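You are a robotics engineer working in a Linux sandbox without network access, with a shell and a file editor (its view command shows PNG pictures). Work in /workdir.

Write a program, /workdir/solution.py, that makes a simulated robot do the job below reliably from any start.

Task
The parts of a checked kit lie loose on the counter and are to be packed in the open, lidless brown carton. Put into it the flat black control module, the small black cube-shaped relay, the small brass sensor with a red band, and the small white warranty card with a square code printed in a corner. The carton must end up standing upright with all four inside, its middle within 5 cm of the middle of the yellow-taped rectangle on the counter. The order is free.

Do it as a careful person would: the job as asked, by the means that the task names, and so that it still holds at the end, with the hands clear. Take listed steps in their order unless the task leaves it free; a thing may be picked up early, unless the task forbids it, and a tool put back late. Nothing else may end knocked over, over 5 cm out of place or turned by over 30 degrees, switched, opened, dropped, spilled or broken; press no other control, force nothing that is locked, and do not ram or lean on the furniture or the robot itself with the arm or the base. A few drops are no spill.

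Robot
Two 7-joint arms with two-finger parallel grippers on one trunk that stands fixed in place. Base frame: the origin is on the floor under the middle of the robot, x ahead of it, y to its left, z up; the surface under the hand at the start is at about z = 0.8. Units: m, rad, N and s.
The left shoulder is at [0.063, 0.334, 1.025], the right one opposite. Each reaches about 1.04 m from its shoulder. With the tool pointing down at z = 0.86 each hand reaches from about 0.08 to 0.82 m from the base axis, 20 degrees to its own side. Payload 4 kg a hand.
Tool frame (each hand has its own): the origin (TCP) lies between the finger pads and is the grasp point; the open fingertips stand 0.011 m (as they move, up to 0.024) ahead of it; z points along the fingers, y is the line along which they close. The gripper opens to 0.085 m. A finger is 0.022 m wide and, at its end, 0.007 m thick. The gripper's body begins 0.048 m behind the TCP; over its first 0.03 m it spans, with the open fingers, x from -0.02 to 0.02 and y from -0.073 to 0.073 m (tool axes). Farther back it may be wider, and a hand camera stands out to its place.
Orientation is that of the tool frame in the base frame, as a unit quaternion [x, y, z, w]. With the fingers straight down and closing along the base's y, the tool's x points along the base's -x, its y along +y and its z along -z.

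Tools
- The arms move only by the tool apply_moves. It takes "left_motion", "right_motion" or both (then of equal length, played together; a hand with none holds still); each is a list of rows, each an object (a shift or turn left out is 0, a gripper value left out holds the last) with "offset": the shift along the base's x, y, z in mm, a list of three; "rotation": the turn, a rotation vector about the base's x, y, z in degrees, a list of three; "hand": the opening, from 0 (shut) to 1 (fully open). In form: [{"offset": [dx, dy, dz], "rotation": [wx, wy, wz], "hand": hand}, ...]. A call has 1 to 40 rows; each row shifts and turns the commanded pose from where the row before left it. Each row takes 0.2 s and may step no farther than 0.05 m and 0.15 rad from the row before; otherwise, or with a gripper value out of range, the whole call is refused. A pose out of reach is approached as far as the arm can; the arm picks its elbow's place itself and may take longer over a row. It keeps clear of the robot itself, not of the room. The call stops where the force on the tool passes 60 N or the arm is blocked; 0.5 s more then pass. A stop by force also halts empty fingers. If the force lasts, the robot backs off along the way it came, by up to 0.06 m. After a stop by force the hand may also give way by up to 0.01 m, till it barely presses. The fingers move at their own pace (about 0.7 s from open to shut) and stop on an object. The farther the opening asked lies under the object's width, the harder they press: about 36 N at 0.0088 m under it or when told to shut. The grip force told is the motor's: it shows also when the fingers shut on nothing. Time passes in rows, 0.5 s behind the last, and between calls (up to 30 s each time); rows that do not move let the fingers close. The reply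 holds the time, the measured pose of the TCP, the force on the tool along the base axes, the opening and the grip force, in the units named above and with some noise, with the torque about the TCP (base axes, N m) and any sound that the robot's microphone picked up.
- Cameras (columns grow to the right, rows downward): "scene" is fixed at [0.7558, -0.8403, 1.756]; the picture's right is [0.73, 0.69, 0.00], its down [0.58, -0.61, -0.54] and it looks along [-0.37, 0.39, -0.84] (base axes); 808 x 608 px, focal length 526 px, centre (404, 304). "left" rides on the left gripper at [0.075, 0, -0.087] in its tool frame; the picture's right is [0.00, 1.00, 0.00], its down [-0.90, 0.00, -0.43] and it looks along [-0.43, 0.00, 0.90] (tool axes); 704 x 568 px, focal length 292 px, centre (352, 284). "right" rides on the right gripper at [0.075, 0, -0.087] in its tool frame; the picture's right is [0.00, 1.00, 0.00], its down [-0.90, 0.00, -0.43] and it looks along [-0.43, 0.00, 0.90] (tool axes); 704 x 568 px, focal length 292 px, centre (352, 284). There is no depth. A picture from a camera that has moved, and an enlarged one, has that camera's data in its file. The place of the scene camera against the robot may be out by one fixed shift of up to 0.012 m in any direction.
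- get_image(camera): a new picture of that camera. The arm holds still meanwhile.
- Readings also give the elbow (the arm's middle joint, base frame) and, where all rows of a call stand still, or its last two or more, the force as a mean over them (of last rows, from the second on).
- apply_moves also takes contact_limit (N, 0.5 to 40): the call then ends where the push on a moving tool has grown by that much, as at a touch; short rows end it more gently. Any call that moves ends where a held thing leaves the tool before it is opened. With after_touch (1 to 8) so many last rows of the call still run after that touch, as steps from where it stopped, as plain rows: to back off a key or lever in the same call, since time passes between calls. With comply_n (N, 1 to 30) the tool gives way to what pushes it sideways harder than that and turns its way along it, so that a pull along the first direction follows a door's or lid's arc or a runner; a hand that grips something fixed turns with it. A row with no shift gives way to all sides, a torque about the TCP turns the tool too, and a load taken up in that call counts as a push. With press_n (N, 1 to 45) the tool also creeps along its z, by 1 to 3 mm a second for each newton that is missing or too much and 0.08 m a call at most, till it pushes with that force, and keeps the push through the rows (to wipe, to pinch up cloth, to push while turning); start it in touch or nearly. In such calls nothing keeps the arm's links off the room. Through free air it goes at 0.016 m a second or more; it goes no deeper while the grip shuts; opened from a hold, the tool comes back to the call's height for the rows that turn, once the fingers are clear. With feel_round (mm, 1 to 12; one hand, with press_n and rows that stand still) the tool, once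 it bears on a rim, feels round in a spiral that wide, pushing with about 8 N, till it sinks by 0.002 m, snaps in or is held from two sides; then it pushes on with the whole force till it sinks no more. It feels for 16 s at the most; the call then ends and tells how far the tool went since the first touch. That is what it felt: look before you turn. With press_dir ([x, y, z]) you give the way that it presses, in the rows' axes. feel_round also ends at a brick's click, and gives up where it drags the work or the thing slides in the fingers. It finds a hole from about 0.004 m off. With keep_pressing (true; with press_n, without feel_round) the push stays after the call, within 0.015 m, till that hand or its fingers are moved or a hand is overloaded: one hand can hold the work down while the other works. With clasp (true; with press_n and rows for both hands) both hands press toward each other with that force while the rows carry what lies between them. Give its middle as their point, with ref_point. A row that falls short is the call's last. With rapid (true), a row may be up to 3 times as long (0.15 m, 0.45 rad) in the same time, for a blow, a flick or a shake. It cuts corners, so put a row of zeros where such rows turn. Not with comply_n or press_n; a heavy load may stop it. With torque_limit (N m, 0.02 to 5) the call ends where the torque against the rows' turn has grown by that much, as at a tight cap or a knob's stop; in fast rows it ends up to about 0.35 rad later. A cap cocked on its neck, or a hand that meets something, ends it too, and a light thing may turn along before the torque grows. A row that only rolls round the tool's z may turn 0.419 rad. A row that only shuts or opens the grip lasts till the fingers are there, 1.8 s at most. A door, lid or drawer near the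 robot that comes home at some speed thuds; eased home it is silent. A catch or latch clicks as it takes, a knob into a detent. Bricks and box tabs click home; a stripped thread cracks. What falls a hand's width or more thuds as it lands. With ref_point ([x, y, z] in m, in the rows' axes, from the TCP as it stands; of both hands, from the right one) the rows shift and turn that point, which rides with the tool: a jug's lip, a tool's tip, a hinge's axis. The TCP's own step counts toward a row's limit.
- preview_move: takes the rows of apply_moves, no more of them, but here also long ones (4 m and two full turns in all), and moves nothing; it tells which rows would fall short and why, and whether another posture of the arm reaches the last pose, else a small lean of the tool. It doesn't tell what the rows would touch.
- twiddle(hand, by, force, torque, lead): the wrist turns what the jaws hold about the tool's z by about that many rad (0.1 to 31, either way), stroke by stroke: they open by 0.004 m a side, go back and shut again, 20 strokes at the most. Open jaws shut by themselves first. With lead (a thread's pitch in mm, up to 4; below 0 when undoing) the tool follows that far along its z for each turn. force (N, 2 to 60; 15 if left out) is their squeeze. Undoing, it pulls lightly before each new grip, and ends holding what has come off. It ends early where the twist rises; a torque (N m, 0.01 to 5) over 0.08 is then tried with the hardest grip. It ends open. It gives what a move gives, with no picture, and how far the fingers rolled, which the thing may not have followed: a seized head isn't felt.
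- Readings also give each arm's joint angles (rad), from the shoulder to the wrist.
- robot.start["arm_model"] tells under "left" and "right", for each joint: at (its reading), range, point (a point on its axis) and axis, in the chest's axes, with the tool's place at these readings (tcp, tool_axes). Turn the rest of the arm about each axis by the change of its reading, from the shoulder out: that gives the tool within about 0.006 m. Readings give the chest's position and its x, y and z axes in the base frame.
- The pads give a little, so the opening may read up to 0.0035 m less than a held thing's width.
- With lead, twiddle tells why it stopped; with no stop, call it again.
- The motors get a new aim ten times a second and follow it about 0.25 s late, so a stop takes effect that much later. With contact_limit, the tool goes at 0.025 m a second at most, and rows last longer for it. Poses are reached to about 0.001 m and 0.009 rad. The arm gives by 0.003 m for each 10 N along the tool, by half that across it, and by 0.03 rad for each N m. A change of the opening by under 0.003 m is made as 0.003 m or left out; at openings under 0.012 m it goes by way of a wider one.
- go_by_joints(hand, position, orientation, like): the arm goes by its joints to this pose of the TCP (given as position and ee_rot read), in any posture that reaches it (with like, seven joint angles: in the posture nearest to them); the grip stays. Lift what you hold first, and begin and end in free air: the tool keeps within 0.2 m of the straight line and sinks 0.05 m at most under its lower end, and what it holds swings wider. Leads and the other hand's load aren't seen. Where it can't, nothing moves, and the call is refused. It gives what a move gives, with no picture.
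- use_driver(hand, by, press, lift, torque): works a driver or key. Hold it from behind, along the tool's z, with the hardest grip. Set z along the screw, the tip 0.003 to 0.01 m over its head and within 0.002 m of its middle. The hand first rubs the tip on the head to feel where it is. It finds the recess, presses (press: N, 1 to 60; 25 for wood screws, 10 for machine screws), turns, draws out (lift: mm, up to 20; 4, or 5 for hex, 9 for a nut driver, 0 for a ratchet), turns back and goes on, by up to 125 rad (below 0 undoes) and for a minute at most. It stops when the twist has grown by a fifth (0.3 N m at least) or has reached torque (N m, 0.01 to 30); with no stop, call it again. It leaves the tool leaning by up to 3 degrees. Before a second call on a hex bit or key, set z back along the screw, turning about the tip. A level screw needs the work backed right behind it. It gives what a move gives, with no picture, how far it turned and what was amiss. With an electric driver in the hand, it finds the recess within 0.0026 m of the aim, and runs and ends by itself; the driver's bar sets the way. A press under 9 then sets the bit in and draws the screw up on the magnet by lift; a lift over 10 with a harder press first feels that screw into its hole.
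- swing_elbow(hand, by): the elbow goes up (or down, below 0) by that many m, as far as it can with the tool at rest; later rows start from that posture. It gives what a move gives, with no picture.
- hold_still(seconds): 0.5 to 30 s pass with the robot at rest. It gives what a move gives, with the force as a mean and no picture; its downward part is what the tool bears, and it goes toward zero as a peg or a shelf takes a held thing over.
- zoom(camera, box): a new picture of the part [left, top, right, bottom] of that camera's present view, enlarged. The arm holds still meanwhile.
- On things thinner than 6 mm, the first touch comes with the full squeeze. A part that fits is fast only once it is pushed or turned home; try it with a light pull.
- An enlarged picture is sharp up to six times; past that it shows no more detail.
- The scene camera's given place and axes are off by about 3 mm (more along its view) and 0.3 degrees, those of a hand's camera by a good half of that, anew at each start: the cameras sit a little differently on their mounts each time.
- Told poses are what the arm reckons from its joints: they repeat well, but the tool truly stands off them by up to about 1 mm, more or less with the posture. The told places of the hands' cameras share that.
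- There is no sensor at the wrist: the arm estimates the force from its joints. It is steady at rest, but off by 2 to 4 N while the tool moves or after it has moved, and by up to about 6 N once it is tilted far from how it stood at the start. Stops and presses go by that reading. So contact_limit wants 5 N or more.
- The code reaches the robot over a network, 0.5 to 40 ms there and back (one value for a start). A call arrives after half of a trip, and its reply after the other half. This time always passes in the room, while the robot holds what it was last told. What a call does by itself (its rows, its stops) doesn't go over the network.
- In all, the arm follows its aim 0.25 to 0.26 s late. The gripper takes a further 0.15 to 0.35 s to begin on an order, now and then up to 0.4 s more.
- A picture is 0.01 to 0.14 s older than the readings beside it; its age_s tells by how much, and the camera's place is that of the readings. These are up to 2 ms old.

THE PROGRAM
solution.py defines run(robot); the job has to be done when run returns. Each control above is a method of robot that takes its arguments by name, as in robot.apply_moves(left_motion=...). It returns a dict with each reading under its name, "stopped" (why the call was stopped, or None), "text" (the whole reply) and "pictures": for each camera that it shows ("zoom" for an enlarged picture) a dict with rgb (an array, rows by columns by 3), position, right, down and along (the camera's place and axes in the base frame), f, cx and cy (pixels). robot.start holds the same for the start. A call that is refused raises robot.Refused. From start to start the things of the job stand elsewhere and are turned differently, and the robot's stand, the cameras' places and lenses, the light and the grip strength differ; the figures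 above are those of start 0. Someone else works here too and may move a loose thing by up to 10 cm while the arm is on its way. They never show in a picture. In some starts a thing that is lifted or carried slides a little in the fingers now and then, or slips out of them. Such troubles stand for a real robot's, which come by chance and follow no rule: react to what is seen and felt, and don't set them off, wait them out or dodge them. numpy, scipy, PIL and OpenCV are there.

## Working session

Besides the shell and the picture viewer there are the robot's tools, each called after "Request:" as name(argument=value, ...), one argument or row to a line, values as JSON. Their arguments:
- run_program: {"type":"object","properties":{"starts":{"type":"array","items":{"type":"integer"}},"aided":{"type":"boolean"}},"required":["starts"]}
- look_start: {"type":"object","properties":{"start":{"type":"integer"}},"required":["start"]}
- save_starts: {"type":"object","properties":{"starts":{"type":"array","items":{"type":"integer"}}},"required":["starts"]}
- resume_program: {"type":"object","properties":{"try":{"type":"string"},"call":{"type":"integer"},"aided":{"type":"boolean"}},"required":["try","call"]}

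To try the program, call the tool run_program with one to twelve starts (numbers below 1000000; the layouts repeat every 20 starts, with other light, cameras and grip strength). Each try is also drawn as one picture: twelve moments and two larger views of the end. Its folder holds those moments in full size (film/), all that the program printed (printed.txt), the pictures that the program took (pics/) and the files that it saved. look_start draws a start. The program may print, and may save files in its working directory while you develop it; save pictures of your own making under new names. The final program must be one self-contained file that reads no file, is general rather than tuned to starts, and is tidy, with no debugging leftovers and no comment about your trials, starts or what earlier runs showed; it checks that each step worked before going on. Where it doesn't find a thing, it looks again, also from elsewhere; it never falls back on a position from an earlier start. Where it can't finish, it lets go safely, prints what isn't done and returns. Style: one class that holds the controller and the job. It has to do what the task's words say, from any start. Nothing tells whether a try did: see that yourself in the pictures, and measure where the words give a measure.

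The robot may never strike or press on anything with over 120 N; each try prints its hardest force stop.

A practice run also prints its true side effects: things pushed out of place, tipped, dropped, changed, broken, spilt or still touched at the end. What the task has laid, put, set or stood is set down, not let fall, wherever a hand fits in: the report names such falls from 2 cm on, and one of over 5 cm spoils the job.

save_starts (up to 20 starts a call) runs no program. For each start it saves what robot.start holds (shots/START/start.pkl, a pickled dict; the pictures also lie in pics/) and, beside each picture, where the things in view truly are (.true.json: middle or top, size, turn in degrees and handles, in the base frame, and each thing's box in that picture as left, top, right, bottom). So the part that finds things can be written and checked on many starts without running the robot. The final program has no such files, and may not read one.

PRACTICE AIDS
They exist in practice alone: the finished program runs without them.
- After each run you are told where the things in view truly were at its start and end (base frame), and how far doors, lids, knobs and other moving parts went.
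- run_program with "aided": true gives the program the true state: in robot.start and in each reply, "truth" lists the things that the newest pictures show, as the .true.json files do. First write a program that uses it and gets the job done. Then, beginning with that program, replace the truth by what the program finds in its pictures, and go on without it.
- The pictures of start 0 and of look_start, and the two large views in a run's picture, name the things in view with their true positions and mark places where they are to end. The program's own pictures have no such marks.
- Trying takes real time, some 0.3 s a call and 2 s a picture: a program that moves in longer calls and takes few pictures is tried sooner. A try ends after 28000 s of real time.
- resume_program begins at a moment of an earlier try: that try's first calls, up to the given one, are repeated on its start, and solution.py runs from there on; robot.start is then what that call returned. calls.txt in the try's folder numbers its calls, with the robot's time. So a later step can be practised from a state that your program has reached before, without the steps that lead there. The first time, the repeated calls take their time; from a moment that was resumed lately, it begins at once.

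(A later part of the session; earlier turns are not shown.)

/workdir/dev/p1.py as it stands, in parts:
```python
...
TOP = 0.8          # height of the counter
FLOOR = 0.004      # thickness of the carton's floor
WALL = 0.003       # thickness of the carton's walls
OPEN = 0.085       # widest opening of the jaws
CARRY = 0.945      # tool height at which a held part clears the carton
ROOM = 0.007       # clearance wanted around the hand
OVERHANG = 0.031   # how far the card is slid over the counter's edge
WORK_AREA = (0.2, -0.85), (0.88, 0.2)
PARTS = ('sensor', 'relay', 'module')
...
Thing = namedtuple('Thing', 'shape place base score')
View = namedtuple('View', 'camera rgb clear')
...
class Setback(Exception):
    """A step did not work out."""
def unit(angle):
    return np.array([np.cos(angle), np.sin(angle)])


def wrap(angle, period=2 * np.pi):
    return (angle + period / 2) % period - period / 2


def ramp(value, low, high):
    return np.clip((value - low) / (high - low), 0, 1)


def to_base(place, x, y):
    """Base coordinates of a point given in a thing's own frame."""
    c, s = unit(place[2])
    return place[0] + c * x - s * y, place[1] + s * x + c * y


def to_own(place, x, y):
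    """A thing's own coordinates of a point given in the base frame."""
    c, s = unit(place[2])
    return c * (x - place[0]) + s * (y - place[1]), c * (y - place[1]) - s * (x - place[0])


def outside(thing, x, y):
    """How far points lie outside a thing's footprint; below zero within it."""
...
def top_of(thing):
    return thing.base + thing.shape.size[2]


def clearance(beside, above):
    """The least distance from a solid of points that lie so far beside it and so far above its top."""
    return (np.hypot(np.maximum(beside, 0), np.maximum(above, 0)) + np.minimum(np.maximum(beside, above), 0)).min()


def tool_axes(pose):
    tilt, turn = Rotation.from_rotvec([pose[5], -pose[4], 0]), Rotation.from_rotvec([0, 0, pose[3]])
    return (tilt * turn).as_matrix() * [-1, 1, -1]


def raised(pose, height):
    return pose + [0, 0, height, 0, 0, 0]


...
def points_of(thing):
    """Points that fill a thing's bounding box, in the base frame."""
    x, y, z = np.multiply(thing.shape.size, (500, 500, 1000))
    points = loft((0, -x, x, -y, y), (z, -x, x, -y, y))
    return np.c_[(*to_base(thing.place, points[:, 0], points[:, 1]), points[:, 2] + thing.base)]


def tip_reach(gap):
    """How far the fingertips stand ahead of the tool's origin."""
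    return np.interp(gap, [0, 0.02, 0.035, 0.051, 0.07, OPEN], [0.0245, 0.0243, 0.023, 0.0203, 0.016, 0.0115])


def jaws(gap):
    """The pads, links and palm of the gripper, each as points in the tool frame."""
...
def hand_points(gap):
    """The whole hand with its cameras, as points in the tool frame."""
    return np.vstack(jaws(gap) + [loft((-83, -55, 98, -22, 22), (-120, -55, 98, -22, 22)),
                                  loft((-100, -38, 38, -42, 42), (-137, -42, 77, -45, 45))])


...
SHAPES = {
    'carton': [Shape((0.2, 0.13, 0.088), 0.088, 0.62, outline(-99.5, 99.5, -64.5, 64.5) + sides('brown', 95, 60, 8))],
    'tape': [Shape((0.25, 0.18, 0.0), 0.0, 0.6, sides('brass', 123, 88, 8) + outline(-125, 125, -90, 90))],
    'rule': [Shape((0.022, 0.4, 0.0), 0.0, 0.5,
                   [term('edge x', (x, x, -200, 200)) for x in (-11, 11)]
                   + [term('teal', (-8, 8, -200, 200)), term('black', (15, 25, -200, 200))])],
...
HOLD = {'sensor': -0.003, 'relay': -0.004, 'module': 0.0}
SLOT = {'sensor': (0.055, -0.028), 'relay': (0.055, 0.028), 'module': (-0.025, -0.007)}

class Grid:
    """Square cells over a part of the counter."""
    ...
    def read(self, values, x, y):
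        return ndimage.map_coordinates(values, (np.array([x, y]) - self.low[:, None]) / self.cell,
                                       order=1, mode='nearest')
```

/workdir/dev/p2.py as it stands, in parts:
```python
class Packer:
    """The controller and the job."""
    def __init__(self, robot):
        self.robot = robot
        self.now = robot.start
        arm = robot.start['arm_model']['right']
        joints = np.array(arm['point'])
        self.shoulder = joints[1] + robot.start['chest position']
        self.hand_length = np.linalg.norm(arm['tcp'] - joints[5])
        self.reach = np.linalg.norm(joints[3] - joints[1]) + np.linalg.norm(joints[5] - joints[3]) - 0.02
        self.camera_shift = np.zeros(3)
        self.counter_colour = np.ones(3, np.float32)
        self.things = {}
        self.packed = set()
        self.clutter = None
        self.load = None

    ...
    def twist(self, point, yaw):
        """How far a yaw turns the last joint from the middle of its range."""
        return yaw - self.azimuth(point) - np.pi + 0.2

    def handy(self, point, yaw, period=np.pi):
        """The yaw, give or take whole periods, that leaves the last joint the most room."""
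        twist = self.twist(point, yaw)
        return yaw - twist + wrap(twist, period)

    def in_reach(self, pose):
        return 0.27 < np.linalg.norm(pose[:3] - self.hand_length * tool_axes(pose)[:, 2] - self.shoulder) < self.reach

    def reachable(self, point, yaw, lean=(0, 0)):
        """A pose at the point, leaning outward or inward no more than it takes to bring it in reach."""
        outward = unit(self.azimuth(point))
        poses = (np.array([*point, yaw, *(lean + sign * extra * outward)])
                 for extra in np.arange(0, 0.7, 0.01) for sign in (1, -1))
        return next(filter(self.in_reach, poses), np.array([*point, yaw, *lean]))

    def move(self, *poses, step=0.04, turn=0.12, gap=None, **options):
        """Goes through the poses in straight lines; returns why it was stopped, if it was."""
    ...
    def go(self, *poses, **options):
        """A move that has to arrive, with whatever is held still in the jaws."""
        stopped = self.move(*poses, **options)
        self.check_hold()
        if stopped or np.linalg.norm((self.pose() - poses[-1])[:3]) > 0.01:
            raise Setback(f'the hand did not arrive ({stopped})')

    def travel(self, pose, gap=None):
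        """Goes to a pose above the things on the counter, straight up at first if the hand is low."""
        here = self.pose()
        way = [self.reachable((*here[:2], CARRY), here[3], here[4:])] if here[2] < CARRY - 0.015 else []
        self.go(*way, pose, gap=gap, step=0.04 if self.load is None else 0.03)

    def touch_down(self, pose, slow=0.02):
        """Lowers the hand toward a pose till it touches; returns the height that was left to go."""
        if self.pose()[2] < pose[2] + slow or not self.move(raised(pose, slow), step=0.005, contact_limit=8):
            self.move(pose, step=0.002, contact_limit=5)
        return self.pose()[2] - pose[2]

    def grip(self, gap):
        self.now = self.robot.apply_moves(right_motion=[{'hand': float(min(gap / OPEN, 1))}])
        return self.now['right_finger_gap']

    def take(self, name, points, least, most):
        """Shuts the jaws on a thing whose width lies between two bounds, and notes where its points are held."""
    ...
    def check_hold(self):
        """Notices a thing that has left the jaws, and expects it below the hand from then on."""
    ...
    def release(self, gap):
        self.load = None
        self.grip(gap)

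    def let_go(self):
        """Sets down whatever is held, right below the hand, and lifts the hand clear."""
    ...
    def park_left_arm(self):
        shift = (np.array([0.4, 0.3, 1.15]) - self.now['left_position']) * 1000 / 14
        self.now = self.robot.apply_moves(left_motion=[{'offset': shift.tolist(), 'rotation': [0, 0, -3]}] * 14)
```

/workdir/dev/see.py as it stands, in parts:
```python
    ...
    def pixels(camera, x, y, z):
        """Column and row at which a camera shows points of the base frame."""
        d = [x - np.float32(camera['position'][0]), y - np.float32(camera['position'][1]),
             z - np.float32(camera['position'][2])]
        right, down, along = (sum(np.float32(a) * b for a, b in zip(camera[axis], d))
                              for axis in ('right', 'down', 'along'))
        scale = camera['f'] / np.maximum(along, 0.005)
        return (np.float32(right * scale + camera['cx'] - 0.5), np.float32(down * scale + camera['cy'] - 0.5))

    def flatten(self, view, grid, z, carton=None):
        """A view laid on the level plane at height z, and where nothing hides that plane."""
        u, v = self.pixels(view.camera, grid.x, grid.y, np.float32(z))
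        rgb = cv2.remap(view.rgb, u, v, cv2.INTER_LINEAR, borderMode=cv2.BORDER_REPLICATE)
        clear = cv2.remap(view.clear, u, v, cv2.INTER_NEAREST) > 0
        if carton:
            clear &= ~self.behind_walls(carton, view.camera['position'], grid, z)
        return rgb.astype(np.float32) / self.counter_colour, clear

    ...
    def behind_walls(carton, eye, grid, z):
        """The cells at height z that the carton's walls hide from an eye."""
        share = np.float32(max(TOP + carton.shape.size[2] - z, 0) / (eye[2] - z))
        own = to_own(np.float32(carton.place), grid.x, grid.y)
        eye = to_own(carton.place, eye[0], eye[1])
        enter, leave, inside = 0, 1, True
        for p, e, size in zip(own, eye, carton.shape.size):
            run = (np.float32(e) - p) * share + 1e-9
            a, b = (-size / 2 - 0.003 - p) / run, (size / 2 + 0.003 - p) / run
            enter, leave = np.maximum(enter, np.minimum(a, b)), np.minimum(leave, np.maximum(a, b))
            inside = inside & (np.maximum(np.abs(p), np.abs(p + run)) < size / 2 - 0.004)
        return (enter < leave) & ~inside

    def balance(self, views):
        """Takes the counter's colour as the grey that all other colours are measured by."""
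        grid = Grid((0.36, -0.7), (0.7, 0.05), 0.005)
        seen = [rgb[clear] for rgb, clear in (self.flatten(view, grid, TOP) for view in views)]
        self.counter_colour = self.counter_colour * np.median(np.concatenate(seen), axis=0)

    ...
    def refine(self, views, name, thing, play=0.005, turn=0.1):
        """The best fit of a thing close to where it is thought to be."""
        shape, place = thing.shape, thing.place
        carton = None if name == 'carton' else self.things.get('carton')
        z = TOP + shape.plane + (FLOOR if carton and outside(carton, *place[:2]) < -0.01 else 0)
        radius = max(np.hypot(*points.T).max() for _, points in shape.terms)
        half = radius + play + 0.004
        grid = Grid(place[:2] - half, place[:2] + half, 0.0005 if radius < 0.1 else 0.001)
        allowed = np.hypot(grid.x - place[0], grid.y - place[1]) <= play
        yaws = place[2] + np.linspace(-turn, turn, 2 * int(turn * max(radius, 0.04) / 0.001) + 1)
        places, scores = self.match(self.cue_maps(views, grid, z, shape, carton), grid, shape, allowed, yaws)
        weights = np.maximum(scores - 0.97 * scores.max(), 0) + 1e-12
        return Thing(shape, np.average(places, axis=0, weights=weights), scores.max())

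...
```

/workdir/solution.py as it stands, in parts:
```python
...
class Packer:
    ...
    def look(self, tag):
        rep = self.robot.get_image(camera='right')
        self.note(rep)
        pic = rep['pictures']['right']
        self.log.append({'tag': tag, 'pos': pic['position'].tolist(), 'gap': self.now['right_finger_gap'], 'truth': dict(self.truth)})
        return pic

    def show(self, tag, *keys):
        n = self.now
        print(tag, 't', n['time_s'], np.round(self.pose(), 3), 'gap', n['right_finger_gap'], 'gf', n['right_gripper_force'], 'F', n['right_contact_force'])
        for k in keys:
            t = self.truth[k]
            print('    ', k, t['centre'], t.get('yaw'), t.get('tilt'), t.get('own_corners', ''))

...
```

```bash
cd /workdir; cat > dev/p3.py <<'E'
    # ------------------------------------------------------------------ seeing

    @staticmethod
    def pixels(camera, x, y, z):
        """Column and row at which a camera shows points of the base frame."""
        offset = [value - np.float32(origin) for value, origin in zip((x, y, z), camera['position'])]
        right, down, along = (sum(np.float32(a) * b for a, b in zip(camera[axis], offset))
                              for axis in ('right', 'down', 'along'))
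        scale = camera['f'] / np.maximum(along, 0.005)
        return np.float32(right * scale + camera['cx']), np.float32(down * scale + camera['cy'])

    def look(self):
        """A picture of the hand camera, with a mask of what the hand and its load leave clear."""
        camera = dict(self.robot.get_image(camera='right')['pictures']['right'])
        pose = self.pose()
        axes = tool_axes(pose)
        clear = np.pad(np.ones(np.subtract(camera['rgb'].shape[:2], 2), np.uint8), 1)
        for solid in jaws(self.now['right_finger_gap']) + ([self.load.points] if self.load else []):
            shown = np.stack(self.pixels(camera, *(solid @ axes.T + pose[:3]).T), axis=1)
            cv2.fillConvexPoly(clear, cv2.convexHull(np.int32(shown)), 0)
        camera['position'] = camera['position'] + axes @ self.camera_shift
        return View(camera, camera['rgb'], cv2.erode(clear, np.ones((19, 19), np.uint8)))

    def look_at(self, point, yaw, offsets, height):
        """Views of a point from above, with the tool at these offsets along and across its yaw."""
        views = []
        for offset in offsets:
            spot = to_base((*point[:2], yaw), *offset)
            self.travel(self.reachable((*spot, height), yaw), gap=None if self.load else OPEN)
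            views.append(self.look())
        return views

    def flatten(self, view, grid, z, carton=None):
        """A view laid on the level plane at height z, and where nothing hides that plane."""
        u, v = self.pixels(view.camera, grid.x, grid.y, np.float32(z))
        rgb = cv2.remap(view.rgb, u, v, cv2.INTER_LINEAR, borderMode=cv2.BORDER_REPLICATE)
        clear = cv2.remap(view.clear, u, v, cv2.INTER_NEAREST) > 0
        if carton:
            clear &= ~self.behind_walls(carton, view.camera['position'], grid, z)
        return rgb.astype(np.float32) / self.counter_colour, clear

    @staticmethod
    def behind_walls(carton, eye, grid, z):
        """The cells at height z that the carton's walls hide from an eye."""
        share = np.float32(max(top_of(carton) - z, 0) / (eye[2] - z))
        own = to_own(np.float32(carton.place), grid.x, grid.y)
        enter, leave, inside = 0, 1, True
        for p, e, size in zip(own, to_own(carton.place, eye[0], eye[1]), carton.shape.size):
            way = (np.float32(e) - p) * share + 1e-9
            a, b = (-size / 2 - 0.003 - p) / way, (size / 2 + 0.003 - p) / way
            enter, leave = np.maximum(enter, np.minimum(a, b)), np.minimum(leave, np.maximum(a, b))
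            inside = inside & (np.maximum(np.abs(p), np.abs(p + way)) < size / 2 - 0.004)
        return (enter < leave) & ~inside

    def balance(self, views):
        """Takes the counter's colour as the grey that all other colours are measured by."""
        grid = Grid((0.36, -0.7), (0.7, 0.05), 0.005)
        seen = [rgb[clear] for rgb, clear in (self.flatten(view, grid, TOP) for view in views)]
        self.counter_colour = self.counter_colour * np.median(np.concatenate(seen), axis=0)

    @staticmethod
    def colour_cue(name, rgb):
        r, g, b = rgb[..., 0], rgb[..., 1], rgb[..., 2]
        if name == 'red':
            return ramp((r - 1.5 * g + 0.5 * b) / (r + 0.2), 0.15, 0.35)
        if name == 'brass':
            return ramp((np.minimum(r, g) - b) / (g + 0.3), 0.08, 0.28)
        if name == 'brown':
            return ramp((r - b) / (r + 0.3), 0.08, 0.2) * ramp(r, 0.4, 0.8)
        if name == 'teal':
            return ramp((np.minimum(g, b) - r) / (g + 0.3), -0.02, 0.08) * ramp(g, 1.4, 2.0)
        if name == 'white':
            return ramp(np.minimum(r, b), 1.6, 2.2)
        if name == 'paper':
            return ramp(b, 1.3, 1.8) * ramp((r - b) / (r + 0.3), 0.19, 0.13)
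        return ramp(g, 2.6, 1.8) * ramp((r - b) / (r + 0.3), 0.3, 0.18)

    def cue_maps(self, views, grid, shape, base):
        """The cues that a shape asks for on its plane, averaged over the views that show each cell.

        Edges are kept as the cosine and sine of twice their direction, so that texture and parallax cancel out.
        """
        z = base + shape.plane
        carton = None if shape is SHAPES['carton'][0] else self.things.get('carton')
        colours = {cue.split()[-1] for cue, _ in shape.terms if not cue.startswith('edge')}
        maps = {name: np.zeros(grid.x.shape, np.float32) for name in colours | {'cos', 'sin'}}
        total = np.zeros(grid.x.shape, np.float32)
        for view in views:
            rgb, clear = self.flatten(view, grid, z, carton)
            if not clear.any():
                continue
            eye = np.float32(view.camera['position'])
            weight = clear * (0.09 / ((grid.x - eye[0]) ** 2 + (grid.y - eye[1]) ** 2 + (eye[2] - z) ** 2)) ** 2
            level = np.log(cv2.GaussianBlur(rgb, (0, 0), max(0.6, 0.0006 / grid.cell)) + 0.3)
            gx = cv2.Sobel(level, cv2.CV_32F, 0, 1, scale=0.001 / 8 / grid.cell)
            gy = cv2.Sobel(level, cv2.CV_32F, 1, 0, scale=0.001 / 8 / grid.cell)
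            xx, yy, xy = (cv2.transform(a, np.full((1, 3), 1 / 3)) for a in (gx * gx, gy * gy, gx * gy))
            strength = weight / (xx + yy + (0.03 if grid.cell < 0.0015 else 0.018) ** 2)
            maps['cos'] += (xx - yy) * strength
            maps['sin'] += 2 * xy * strength
            for name in colours:
                maps[name] += weight * self.colour_cue(name, rgb)
            total += weight
        maps = {name: values / np.maximum(total, 1e-6) for name, values in maps.items()}
        maps.update({'not ' + name: (total > 0) - maps[name] for name in colours})
        maps['blind'] = (total == 0).astype(np.float32)
        return maps

    @staticmethod
    def match(maps, grid, shape, allowed, yaws, doubt):
        """For each allowed cell, the best place of a shape centred there and its score.

        The score is the geometric mean of the shape's terms, so all of them have to show. Unseen cells count as doubt.
        """
        cells = np.flatnonzero(allowed)
        best, best_yaw = np.zeros(len(cells)), np.zeros(len(cells))
        for yaw in yaws:
            across = np.float32(np.cos(2 * yaw)) * maps['cos'] + np.float32(np.sin(2 * yaw)) * maps['sin']
            alive, total = np.arange(len(cells)), np.zeros(len(cells))
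            for cue, points in shape.terms:
                values = {'edge x': across, 'edge y': -across}[cue] if cue.startswith('edge') else maps[cue]
                di, dj = np.rint(np.array(to_base((0, 0, yaw), *points.T)) / grid.cell).astype(int)
                index = cells[alive, None] + di * grid.x.shape[1] + dj
                value = (values + doubt * maps['blind']).take(index, mode='clip').mean(axis=1)
                total[alive] += np.log(np.maximum(value, 0) + 0.05)
                if len(alive) > 3000:
                    alive = alive[value > 0.03]
            score = np.exp(total[alive] / len(shape.terms)) - 0.05
            better = score > best[alive]
            best[alive[better]], best_yaw[alive[better]] = score[better], yaw
        return np.c_[grid.x.flat[cells], grid.y.flat[cells], best_yaw], best

    def refine(self, views, thing, play=0.005, turn=0.1, doubt=0.25):
        """The best fit of a thing close to where it is thought to be."""
        shape, place = thing.shape, thing.place
        radius = max(np.hypot(*points.T).max() for _, points in shape.terms)
        half = radius + play + 0.004
        grid = Grid(place[:2] - half, place[:2] + half, 0.0005 if radius < 0.1 else 0.001)
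        allowed = np.hypot(grid.x - place[0], grid.y - place[1]) <= play
        yaws = place[2] + np.linspace(-turn, turn, 2 * int(turn * max(radius, 0.04) / 0.001) + 1)
        places, scores = self.match(self.cue_maps(views, grid, shape, thing.base), grid, shape, allowed, yaws, doubt)
        weights = np.maximum(scores - 0.97 * scores.max(), 0) + 1e-12
        return thing._replace(place=np.average(places, axis=0, weights=weights), score=scores.max())

    def best_fit(self, views, name, shape, area, base):
        """The best fit of a shape whose middle lies in an area, given by two corners."""
        low, high = area
        radius = max(np.hypot(*points.T).max() for _, points in shape.terms)
        grid = Grid(np.subtract(low, radius + 0.004), np.add(high, radius + 0.004), 0.0015 if radius < 0.04 else 0.002)
        maps = self.cue_maps(views, grid, shape, base)
        allowed = (grid.x > low[0]) & (grid.x < high[0]) & (grid.y > low[1]) & (grid.y < high[1])
        allowed &= (np.indices(allowed.shape).sum(axis=0) % 2 == 0) & ((maps['blind'] == 0) | (radius > 0.1))
        if base > TOP:
            allowed &= outside(self.things['carton'], grid.x, grid.y) < -0.008
        step = min(0.17, 0.005 / radius)
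        span = {'relay': np.pi, 'sensor': np.pi, 'rule': 0.3, 'tub': step}.get(name, np.pi / 2)
        places, scores = self.match(maps, grid, shape, allowed, np.arange(-span, span, step), 0.25)
        fits = []
        while len(fits) < 4 and scores.size and scores.max() > 0.1:
            place = places[scores.argmax()]
            fits.append(self.refine(views, Thing(shape, place, base, 0), turn=step))
            scores[np.hypot(*(places[:, :2] - place[:2]).T) < 0.012] = 0
        return max(fits, key=lambda fit: fit.score, default=None)

    def find(self, views, name, area=WORK_AREA, base=TOP, leniency=0.0):
        """Searches the views for a thing and notes where it is; None if it does not show."""
        for shape in SHAPES[name]:
            fit = self.best_fit(views, name, shape, area, base)
            if fit and fit.score > shape.least - leniency:
                return self.note(name, fit)
        return None

    def note(self, name, thing):
        """Keeps a thing's new place. The carton keeps its two ends apart and takes its contents along."""
        if name == 'carton':
            old = self.things.get(name)
            yaw = old.place[2] if old else np.pi / 2
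            thing = thing._replace(place=np.r_[thing.place[:2], yaw + wrap(thing.place[2] - yaw, np.pi)])
            for other in self.packed:
                place = self.things[other].place
                moved = np.r_[to_base(thing.place, *to_own(old.place, *place[:2])), place[2] + thing.place[2] - yaw]
                self.things[other] = self.things[other]._replace(place=moved)
        self.things[name] = thing
        return thing

    def confirm(self, name, play=0.008):
        """Looks from where the hand stands whether a thing is still in its place; None if it is not."""
        known = self.things[name]
        fit = self.refine([self.look()], known, play=play, doubt=0.5)
        if fit.score < known.shape.least - 0.05 or np.hypot(*(fit.place - known.place)[:2]) > play - 0.002:
            return None
        return self.note(name, fit)

    def survey(self, yaw):
        """Views of the whole work area, taken in two passes along the counter."""
        spots = [(0.36, y) for y in (-0.32, -0.5, -0.68)] + [(0.62, y) for y in np.linspace(-0.68, 0.04, 5)]
        spots += [(0.36, 0.04), (0.36, -0.14)]
        return self.look_at((0, 0), yaw, [to_own((0, 0, yaw), *spot) for spot in spots], 1.06)

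    def locate(self, name):
        """Finds a thing anew: close to its last place first, then all over the counter and close by again."""
        for wide in (None, 1.5 * np.pi, 0.5 * np.pi):
            if wide:
                self.find(self.survey(wide), name)
            if name in self.things:
                place = self.things[name].place
                yaw = self.handy(place, place[2] + np.pi / 2)
                height = 0.97 if self.things[name].shape.size[0] < 0.15 else 1.03
                views = self.look_at(place, yaw, [(0.0, 0.07), (0.0, -0.07), (0.08, 0.0)], height)
                if self.find(views, name, (place[:2] - 0.14, place[:2] + 0.14)):
                    return self.things[name]
        raise Setback(f'the {name} is not to be seen')

    def calibrate(self, views):
        """Measures how the camera sits on the hand: its error changes sign when the hand turns half round."""
        tape = self.things['tape']
        fits = [self.refine(self.look_at(tape.place, yaw, [(0.02, 0.05)], 1.03), tape, play=0.018, turn=0.02, doubt=0.5)
                for yaw in (0.5 * np.pi, 1.5 * np.pi)]
        if min(fit.score for fit in fits) > tape.shape.least:
            shift = np.r_[(fits[1].place - fits[0].place)[:2] / 2, 0]
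            self.camera_shift = shift @ tool_axes([0, 0, 0, 0.5 * np.pi, 0, 0])
            for view in views:
                view.camera['position'] += shift
            for name, thing in self.things.items():
                self.things[name] = thing._replace(place=thing.place + shift)

    def map_clutter(self, views):
        """Maps how far each cell is from things that are not part of the job, by what no view shows as counter."""
        grid = Grid(*WORK_AREA, 0.003)
        seen, bare = np.zeros(grid.x.shape), np.zeros(grid.x.shape)
        for view in views:
            rgb, clear = self.flatten(view, grid, TOP, self.things['carton'])
            bright = rgb.max(axis=2)
            seen += clear
            bare += clear & (bright < 1.9) & (np.ptp(rgb, axis=2) < 0.4 * bright + 0.15)
        taken = (seen > 0) & (bare == 0) & (to_own(self.things['rule'].place, grid.x, grid.y)[0] > 0.02)
        for name, thing in self.things.items():
            distance = outside(thing, grid.x, grid.y)
            taken &= np.abs(distance + 0.006) > 0.012 if name == 'tape' else distance > 0.012
        distance = ndimage.distance_transform_edt(~ndimage.binary_opening(taken)) * grid.cell
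        self.clutter = lambda x, y: grid.read(distance, x, y)

    def inspect(self):
        """Looks into the carton from above and notes where it stands and what lies in it."""
        for _ in range(3):
            place = self.things['carton'].place
            views = self.look_at(place, self.handy(place, place[2] + np.pi / 2), [(0.05, 0.04), (0.05, -0.04)], 1.0)
            carton = self.find(views, 'carton', (place[:2] - 0.12, place[:2] + 0.12)) or self.locate('carton')
            if np.hypot(*(carton.place - place)[:2]) < 0.025:
                break
        area = carton.place[:2] - 0.11, carton.place[:2] + 0.11
        covered = self.shows_card(views)
        seen = {name for name in PARTS
                if any(self.find(views, name, area, base, 0.15 * (name in self.packed))
                       for base in (TOP + FLOOR, TOP + FLOOR + SHAPES['module'][0].size[2]))}
        self.packed = seen | self.packed | {'card'} if covered else seen

    def shows_card(self, views):
        """Whether a good part of a card's area of white paper shows within the carton."""
        carton = self.things['carton']
        grid = Grid(carton.place[:2] - 0.12, carton.place[:2] + 0.12, 0.002)
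        areas = []
        for view in views:
            rgb, clear = self.flatten(view, grid, TOP + 0.04, carton)
            paper = self.colour_cue('paper', rgb) * clear * (outside(carton, grid.x, grid.y) < -0.004)
            areas.append(paper.sum() * grid.cell ** 2)
        return np.mean(areas) > 0.3 * np.prod(SHAPES['card'][0].size[:2])

E
cat > dev/p4.py <<'E'
    # ------------------------------------------------------------------ planning

    def choose(self, options, penalty):
        """Of options (cost, pose, ...), the one in reach that costs least with its penalty added."""
        best, least = None, np.inf
        for cost, pose, *rest in sorted(options, key=lambda option: option[0]):
            if cost >= least:
                break
            if abs(self.twist(pose, pose[3])) < 2.3 and self.in_reach(pose):
                cost += penalty(pose, *rest)
                if cost < least:
                    best, least = (pose, *rest), cost
        if best is None:
            raise Setback('the arm does not reach')
        return best

    def room(self, points, names):
        """The clearance of points from the named things."""
        x, y, z = points[points[:, 2] < points[:, 2].min() + 0.11].T
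        things = [self.things[name] for name in names if name in self.things]
        return min((clearance(outside(thing, x, y), z - top_of(thing)) for thing in things), default=1.0)

    def in_the_way(self, name):
        """The things that stand on the counter besides this one."""
        return [other for other in PARTS + ('carton', 'tub') if other != name and other not in self.packed]

    def plan_grasp(self, name):
        """The pose that takes a part with room for the hand, the width there, and whether the carton is too close."""
        thing = self.things[name]
        size = thing.shape.size
        options, hands = [], {}
        for side in (0, 1):
            width = size[side]
            if width > OPEN - 0.01:
                continue
            hands[width] = hand_points(min(width + MARGIN, OPEN))
            pads = np.vstack([jaws(gap)[finger] for gap in (width, min(width + MARGIN, OPEN)) for finger in (0, 2)])
            middle = np.r_[to_base(thing.place, 0, HOLD[name] * (1 - side)), max(size[2] / 2, size[2] - 0.015)]
            for half, swivel, pitch, roll in product(range(-1, 4), (0, -0.3, 0.3) if width < 0.04 else (0,),
                                                     np.linspace(-0.52, 0.52, 13), np.linspace(-0.26, 0.26, 7)):
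                yaw = wrap(thing.place[2] + (1 - side) * np.pi / 2, np.pi) + half * np.pi + swivel
                pose = np.r_[middle + [0, 0, thing.base], yaw, to_base((0, 0, yaw), pitch, roll)]
                axes = tool_axes(pose)
                pose[:3] += axes[:, 2] * min(0, (0.003 - middle[2] - (pads @ axes[2]).min()) / axes[2, 2])
                cost = 0.5 * (width > min(size[:2])) + 1.2 * abs(swivel) + 0.5 * abs(pitch) + 1.5 * abs(roll)
                options.append((cost + 0.03 * abs(self.twist(pose, yaw)), pose, width))

        def swept(pose, width):
            return np.vstack([hands[width] - [0, 0, back] for back in (0, HOVER)]) @ tool_axes(pose).T + pose[:3]

        def penalty(pose, width):
            points = swept(pose, width)
            low = points[points[:, 2] < TOP + 0.03]
            brush = ramp(self.clutter(low[:, 0], low[:, 1]), ROOM, 0).mean() if len(low) else 0
            return 150 * max(0, ROOM - self.room(points, self.in_the_way(name))) + 3 * brush

        pose, width = self.choose(options, penalty)
        return pose, width, self.room(swept(pose, width), ['carton']) < 0.002

    def plan_place(self):
        """The pose that sets the load down in the carton: near its slot, with little to drop and room for the hand."""
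        name, load, _ = self.load
        carton = self.things['carton']
        hand = hand_points(self.now['right_finger_gap'] + RELEASE)
        others = self.packed - {name, 'card'}
        flat = name == 'card'
        options = []
        for half, pitch, roll in product(range(-2, 4), (0, -0.17, 0.17, -0.35, 0.35),
                                         np.linspace(-0.8, 0.8, 33) if flat else np.linspace(-0.35, 0.35, 9)):
            yaw = carton.place[2] + (0 if flat else np.pi / 2) + half * np.pi
            if abs(self.twist(carton.place, yaw)) > 2.3:
                continue
            turn = np.r_[yaw, to_base((0, 0, yaw), pitch, roll)]
            held = load @ tool_axes([0, 0, 0, *turn]).T
            middle, lowest = held.mean(axis=0), held[:, 2].min()
            cost = 25 * (middle[2] - lowest) + 0.3 * abs(pitch) + 0.02 * abs(yaw - self.pose()[3])
            for u, v in product(np.linspace(-0.06, 0.06, 25), np.linspace(-0.035, 0.035, 11)):
                pose = np.r_[to_base(carton.place, u, v) - middle[:2], TOP + FLOOR - lowest, turn]
                options.append((cost + 10 * np.hypot(u - SLOT[name][0], v - SLOT[name][1]), pose))

        def penalty(pose):
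            axes = tool_axes(pose)
            x, y, z = (load @ axes.T + pose[:3]).T
            stacked = max([0] + [np.max(top_of(other) - z[outside(other, x, y) < 0.003], initial=0)
                                 for other in map(self.things.get, others)])
            pose[2] += stacked
            points = hand @ axes.T + pose[:3]
            room = min(self.room(points, others), -WALL - 0.005 - outside(carton, x, y).max(),
                       clearance(-WALL - outside(carton, *points[:, :2].T), points[:, 2] - top_of(carton)))
            return 150 * max(0, ROOM - room) + (stacked < 0.01 if flat else stacked > 0)

        return self.choose(options, penalty)[0]

    def spot_away_from(self, name):
        """A free place for the carton nearby that leaves room around a part."""
        carton = self.things['carton']
        loose = np.vstack([points_of(self.things[other]) for other in self.in_the_way('carton') + ['card']
                           if other in self.things and other not in self.packed])

        def merit(place):
            moved = carton._replace(place=place)
            x, y, _ = points_of(moved).T
            free = min(outside(moved, loose[:, 0], loose[:, 1]).min(), self.clutter(x, y).min(),
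                       to_own(self.things['rule'].place, *place[:2])[0] - 0.07)
            return 5 * min(free, 0.015) + min(outside(moved, *self.things[name].place[:2]), 0.09)

        return max((carton.place + np.r_[way * unit(angle), 0] for way in (0.04, 0.07, 0.1, 0.14)
                    for angle in np.linspace(0, 2 * np.pi, 16, endpoint=False)), key=merit)

    # ------------------------------------------------------------------ the job

    def prepare(self):
        """Finds the things of the job and what stands around them."""
        self.park_left_arm()
        views = self.survey(0.5 * np.pi)
        self.balance(views)
        for name in ('carton', 'tape'):
            if not self.find(views, name):
                self.locate(name)
        self.calibrate(views)
        x, y, _ = self.things['tape'].place
        edge = (0.1, y - 0.003), (x, y + 0.003)
        if not (self.find(views, 'rule', edge) or self.find(self.survey(1.5 * np.pi), 'rule', edge)):
            raise Setback("the counter's edge is not to be seen")
        for name in PARTS + ('card', 'tub'):
            self.find(views, name)
        self.map_clutter(views)

    def pack_part(self, name):
        thing = self.locate(name)
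        if outside(self.things['carton'], *thing.place[:2]) < 0:
            return
        pose, width, hemmed_in = self.plan_grasp(name)
        if hemmed_in:
            self.carry_carton(self.spot_away_from(name))
            return
        hover = self.reachable(pose[:3] - HOVER * tool_axes(pose)[:, 2], pose[3], pose[4:])
        self.travel(self.reachable((*hover[:2], CARRY), hover[3], hover[4:]), gap=width + MARGIN)
        self.go(hover, step=0.005, contact_limit=10)
        seen = self.confirm(name)
        if not seen:
            raise Setback(f'the {name} is no longer where it was')
        pose[:2] += (seen.place - thing.place)[:2]
        self.move(pose, step=0.005, contact_limit=8)
        if self.pose()[2] > pose[2] + 0.004:
            raise Setback(f'the fingers met something on their way to the {name}')
        self.take(name, points_of(seen), width - 0.008, width + 0.004)
        self.go(self.reachable((*pose[:2], CARRY), pose[3], pose[4:]), step=0.02)
        self.put_in_carton()

    def put_in_carton(self):
        """Brings the load over the carton, makes sure that it is still there, and sets the load down in it."""
        name = self.load.name
        for _ in range(4):
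            pose = self.plan_place()
            height = max(CARRY, pose[2] + 0.075) + 0.015
            self.travel(self.reachable((*pose[:2], height), pose[3], pose[4:]))
            if not self.confirm('carton', play=0.012):
                self.locate('carton')
                continue
            pose = self.plan_place()
            self.go(self.reachable((*pose[:2], height - 0.015), pose[3], pose[4:]))
            left = self.touch_down(raised(pose, -0.002 if name == 'card' else -0.006))
            self.check_hold()
            if left < 0.022:
                self.release(self.now['right_finger_gap'] + RELEASE)
                self.packed.add(name)
                self.go(self.reachable((*pose[:2], height), pose[3], pose[4:]), step=0.015)
                return
        raise Setback(f'the {name} does not go down into the carton')

    def carry_carton(self, goal):
        """Pinches the long wall on the robot's side and sets the carton down at a place, coming from that side."""
        carton = self.things['carton']
        wall = 0, (carton.shape.size[1] - WALL) / 2
        turn = goal[2] - carton.place[2]
        yaw = self.handy(carton.place, carton.place[2] + turn / 2) - turn / 2
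        self.travel(self.reachable((*to_base(carton.place, *wall), 0.97), yaw), gap=0.035)
        seen = self.confirm('carton', play=0.012)
        if not seen:
            raise Setback('the carton is no longer where it was')
        yaw += seen.place[2] - carton.place[2]
        pinch = self.reachable((*to_base(seen.place, *wall), top_of(seen) - 0.03 + tip_reach(0)), yaw)
        if self.touch_down(pinch, slow=0) > 0.004:
            raise Setback("the fingers met something on their way to the carton's wall")
        self.take('carton', points_of(seen), 0.001, 0.006)
        end = self.reachable((*to_base(goal, *wall), pinch[2]), yaw + goal[2] - seen.place[2])
        way = np.hypot(*(end - pinch)[:2])
        self.go(raised(pinch, 0.04), step=0.008)
        self.go(raised(end, 0.04) - [min(0.05, way / 4), 0, 0, 0, 0, 0], raised(end, 0.04), step=0.02, turn=0.08)
        self.touch_down(raised(end, -0.006))
        self.check_hold()
        self.release(0.03)
        self.note('carton', seen._replace(place=goal))
        self.go(self.reachable((*end[:2], 0.97), end[3]), step=0.02)

    def carton_goal(self):
        """The middle of the rectangle, with the carton's length along the rectangle's."""
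        x, y, yaw = self.things['tape'].place
        return np.array([x, y, np.pi / 2 + wrap(yaw - np.pi / 2, np.pi)])

    def slide_card(self, card, along):
        """Presses two fingertips on the card and draws it to the counter's edge, squaring it on the way."""
        rule = self.things['rule'].place
        turn = wrap(card.place[2] - rule[2] - np.pi / 2, np.pi)
        hand = hand_points(0.051)
        options = [(abs(swivel) + 20 * (PRESS_AT - back),
                    np.r_[card.place[:2] + back * unit(rule[2] + turn), TOP + tip_reach(0.051),
                          np.pi + rule[2] + turn + swivel, 0, 0])
                   for back in (PRESS_AT, 0, -0.02) for swivel in (0, -0.4, 0.4, -0.8, 0.8)]
        start, = self.choose(options, lambda pose: 150 * max(0, ROOM - self.room(
            hand @ tool_axes(pose).T + pose[:3], self.in_the_way('card'))))
        self.travel(self.reachable((*start[:2], CARRY), start[3]), gap=0.051)
        self.go(raised(start, 0.07), step=0.005, contact_limit=10)
        seen = self.confirm('card')
        if not seen:
            raise Setback('the card is no longer where it was')
        start[:2] += (seen.place - card.place)[:2]
        if self.touch_down(raised(start, -0.008)) > 0.014:
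            raise Setback('the fingers met something on their way to the card')
        self.now = self.robot.apply_moves(right_motion=[{}] * 3, press_n=8)
        inward = EDGE - OVERHANG + card.shape.size[1] / 2
        end = np.r_[to_base(rule, inward + PRESS_AT, along), self.pose()[2], start[3] - turn, 0, 0]
        self.move(end, step=0.008, turn=0.04, press_n=8)
        self.note('card', card._replace(place=np.r_[to_base(rule, inward, along), rule[2] + np.pi / 2]))
        self.move(raised(self.pose(), 0.01), step=0.005)

    def pack_card(self):
        """Slides the card over the counter's edge, takes it there by its faces and lays it in the carton."""
        rule = self.things['rule'].place
        for _ in range(4):
            card = self.locate('card')
            inward, along = to_own(rule, *card.place[:2])
            overhang = EDGE + card.shape.size[1] / 2 - inward
            turn = wrap(card.place[2] - rule[2] - np.pi / 2, np.pi)
            if overhang > OVERHANG - 0.008 and abs(turn) < 0.12:
                break
            self.slide_card(card, np.clip(along, -0.1, 0.06))
        else:
            raise Setback("the card does not come to the counter's edge")

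        def level(inward, z):
            return np.r_[to_base(rule, inward, along), z, rule[2] + np.pi / 2, np.pi / 2 * unit(rule[2])]

        self.travel(level(EDGE - 0.09, 0.93), gap=0.035)
        self.go(level(EDGE - 0.09, TOP))
        self.go(level(EDGE - 0.03, TOP), step=0.005, contact_limit=8)
        try:
            self.take('card', points_of(card), 0.0006, 0.004)
            self.go(level(EDGE - 0.03, TOP + 0.03), step=0.01)
        except Setback:
            self.move(level(EDGE - 0.09, self.pose()[2]), step=0.01)
            raise
        self.go(level(EDGE + 0.12, 0.95), step=0.03)
        self.put_in_carton()

    def to_do(self):
        """What is not done, in the order of doing: the card goes on top, unless it lies where the carton is to go."""
        steps = [name for name in PARTS + ('card',) if name not in self.packed]
        if 'carton' not in self.things or 'tape' not in self.things:
            return steps + ['carton']
        goal = self.things['carton']._replace(place=self.carton_goal())
        if np.hypot(*(self.things['carton'].place - goal.place)[:2]) > 0.02:
            card = self.things.get('card')
            waits = 'card' in steps and not (card and outside(goal, *card.place[:2]) < 0.06)
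            steps.insert(len(steps) - waits, 'carton')
        return steps

    def attempt(self, action, *arguments):
        """Runs a step; after a setback it says so and gets the hand free and clear."""
        try:
            action(*arguments)
            return True
        except (Setback, self.robot.Refused) as trouble:
            print(f'Setback: {trouble}.')
        try:
            self.let_go()
        except self.robot.Refused as refusal:
            print(f'The hand could not be drawn back: {refusal}')
        return False

    def run(self):
        tries = Counter()
        ready = self.attempt(self.prepare)
        while ready:
            steps = [step for step in self.to_do() if tries[step] < TRIES]
            if not steps:
                break
            step = min((step for step in steps if step in PARTS), key=tries.get_count, default=steps[0])
            tries[step] += 1
            if step == 'carton':
                self.attempt(self.carry_carton, self.carton_goal())
            elif step == 'card':
                self.attempt(self.pack_card)
            else:
                self.attempt(self.pack_part, step)
            self.attempt(self.inspect)
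        for step in self.to_do():
            print('Not done: the carton is not in the rectangle.' if step == 'carton' else
                  f'Not done: the {step} is not in the carton.')
        if not self.to_do():
            print('All four are in the carton, and it stands in the rectangle.')


def run(robot):
    Packer(robot).run()
E
sed -i 's/key=tries.get_count/key=lambda part: tries[part]/' dev/p4.py
python3 - <<'E'
s=open('/workdir/dev/p1.py').read()
s=s.replace("""OVERHANG = 0.031   # how far the card is slid over the counter's edge
""","""HOVER = 0.045      # distance from which a part is seen once more before it is taken
MARGIN = 0.016     # how much wider than a part the jaws come down
RELEASE = 0.012    # how far the jaws open to let go in the carton
EDGE = -0.011      # the counter's edge, from the middle of the rule that runs along it
OVERHANG = 0.031   # how far the card is slid over that edge
PRESS_AT = 0.015   # how far behind the card's middle the fingertips press on it
TRIES = 6          # attempts at each step
""")
s=s.replace("'module': (-0.025, -0.007)}","'module': (-0.025, -0.007), 'card': (-0.02, -0.02)}")
open('/workdir/dev/p1.py','w').write(s)
E
cat dev/p1.py dev/p2.py dev/p3.py dev/p4.py > solution.py; python3 -c "import solution"; wc solution.py
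```

```text
  915  5811 47519 solution.py
```

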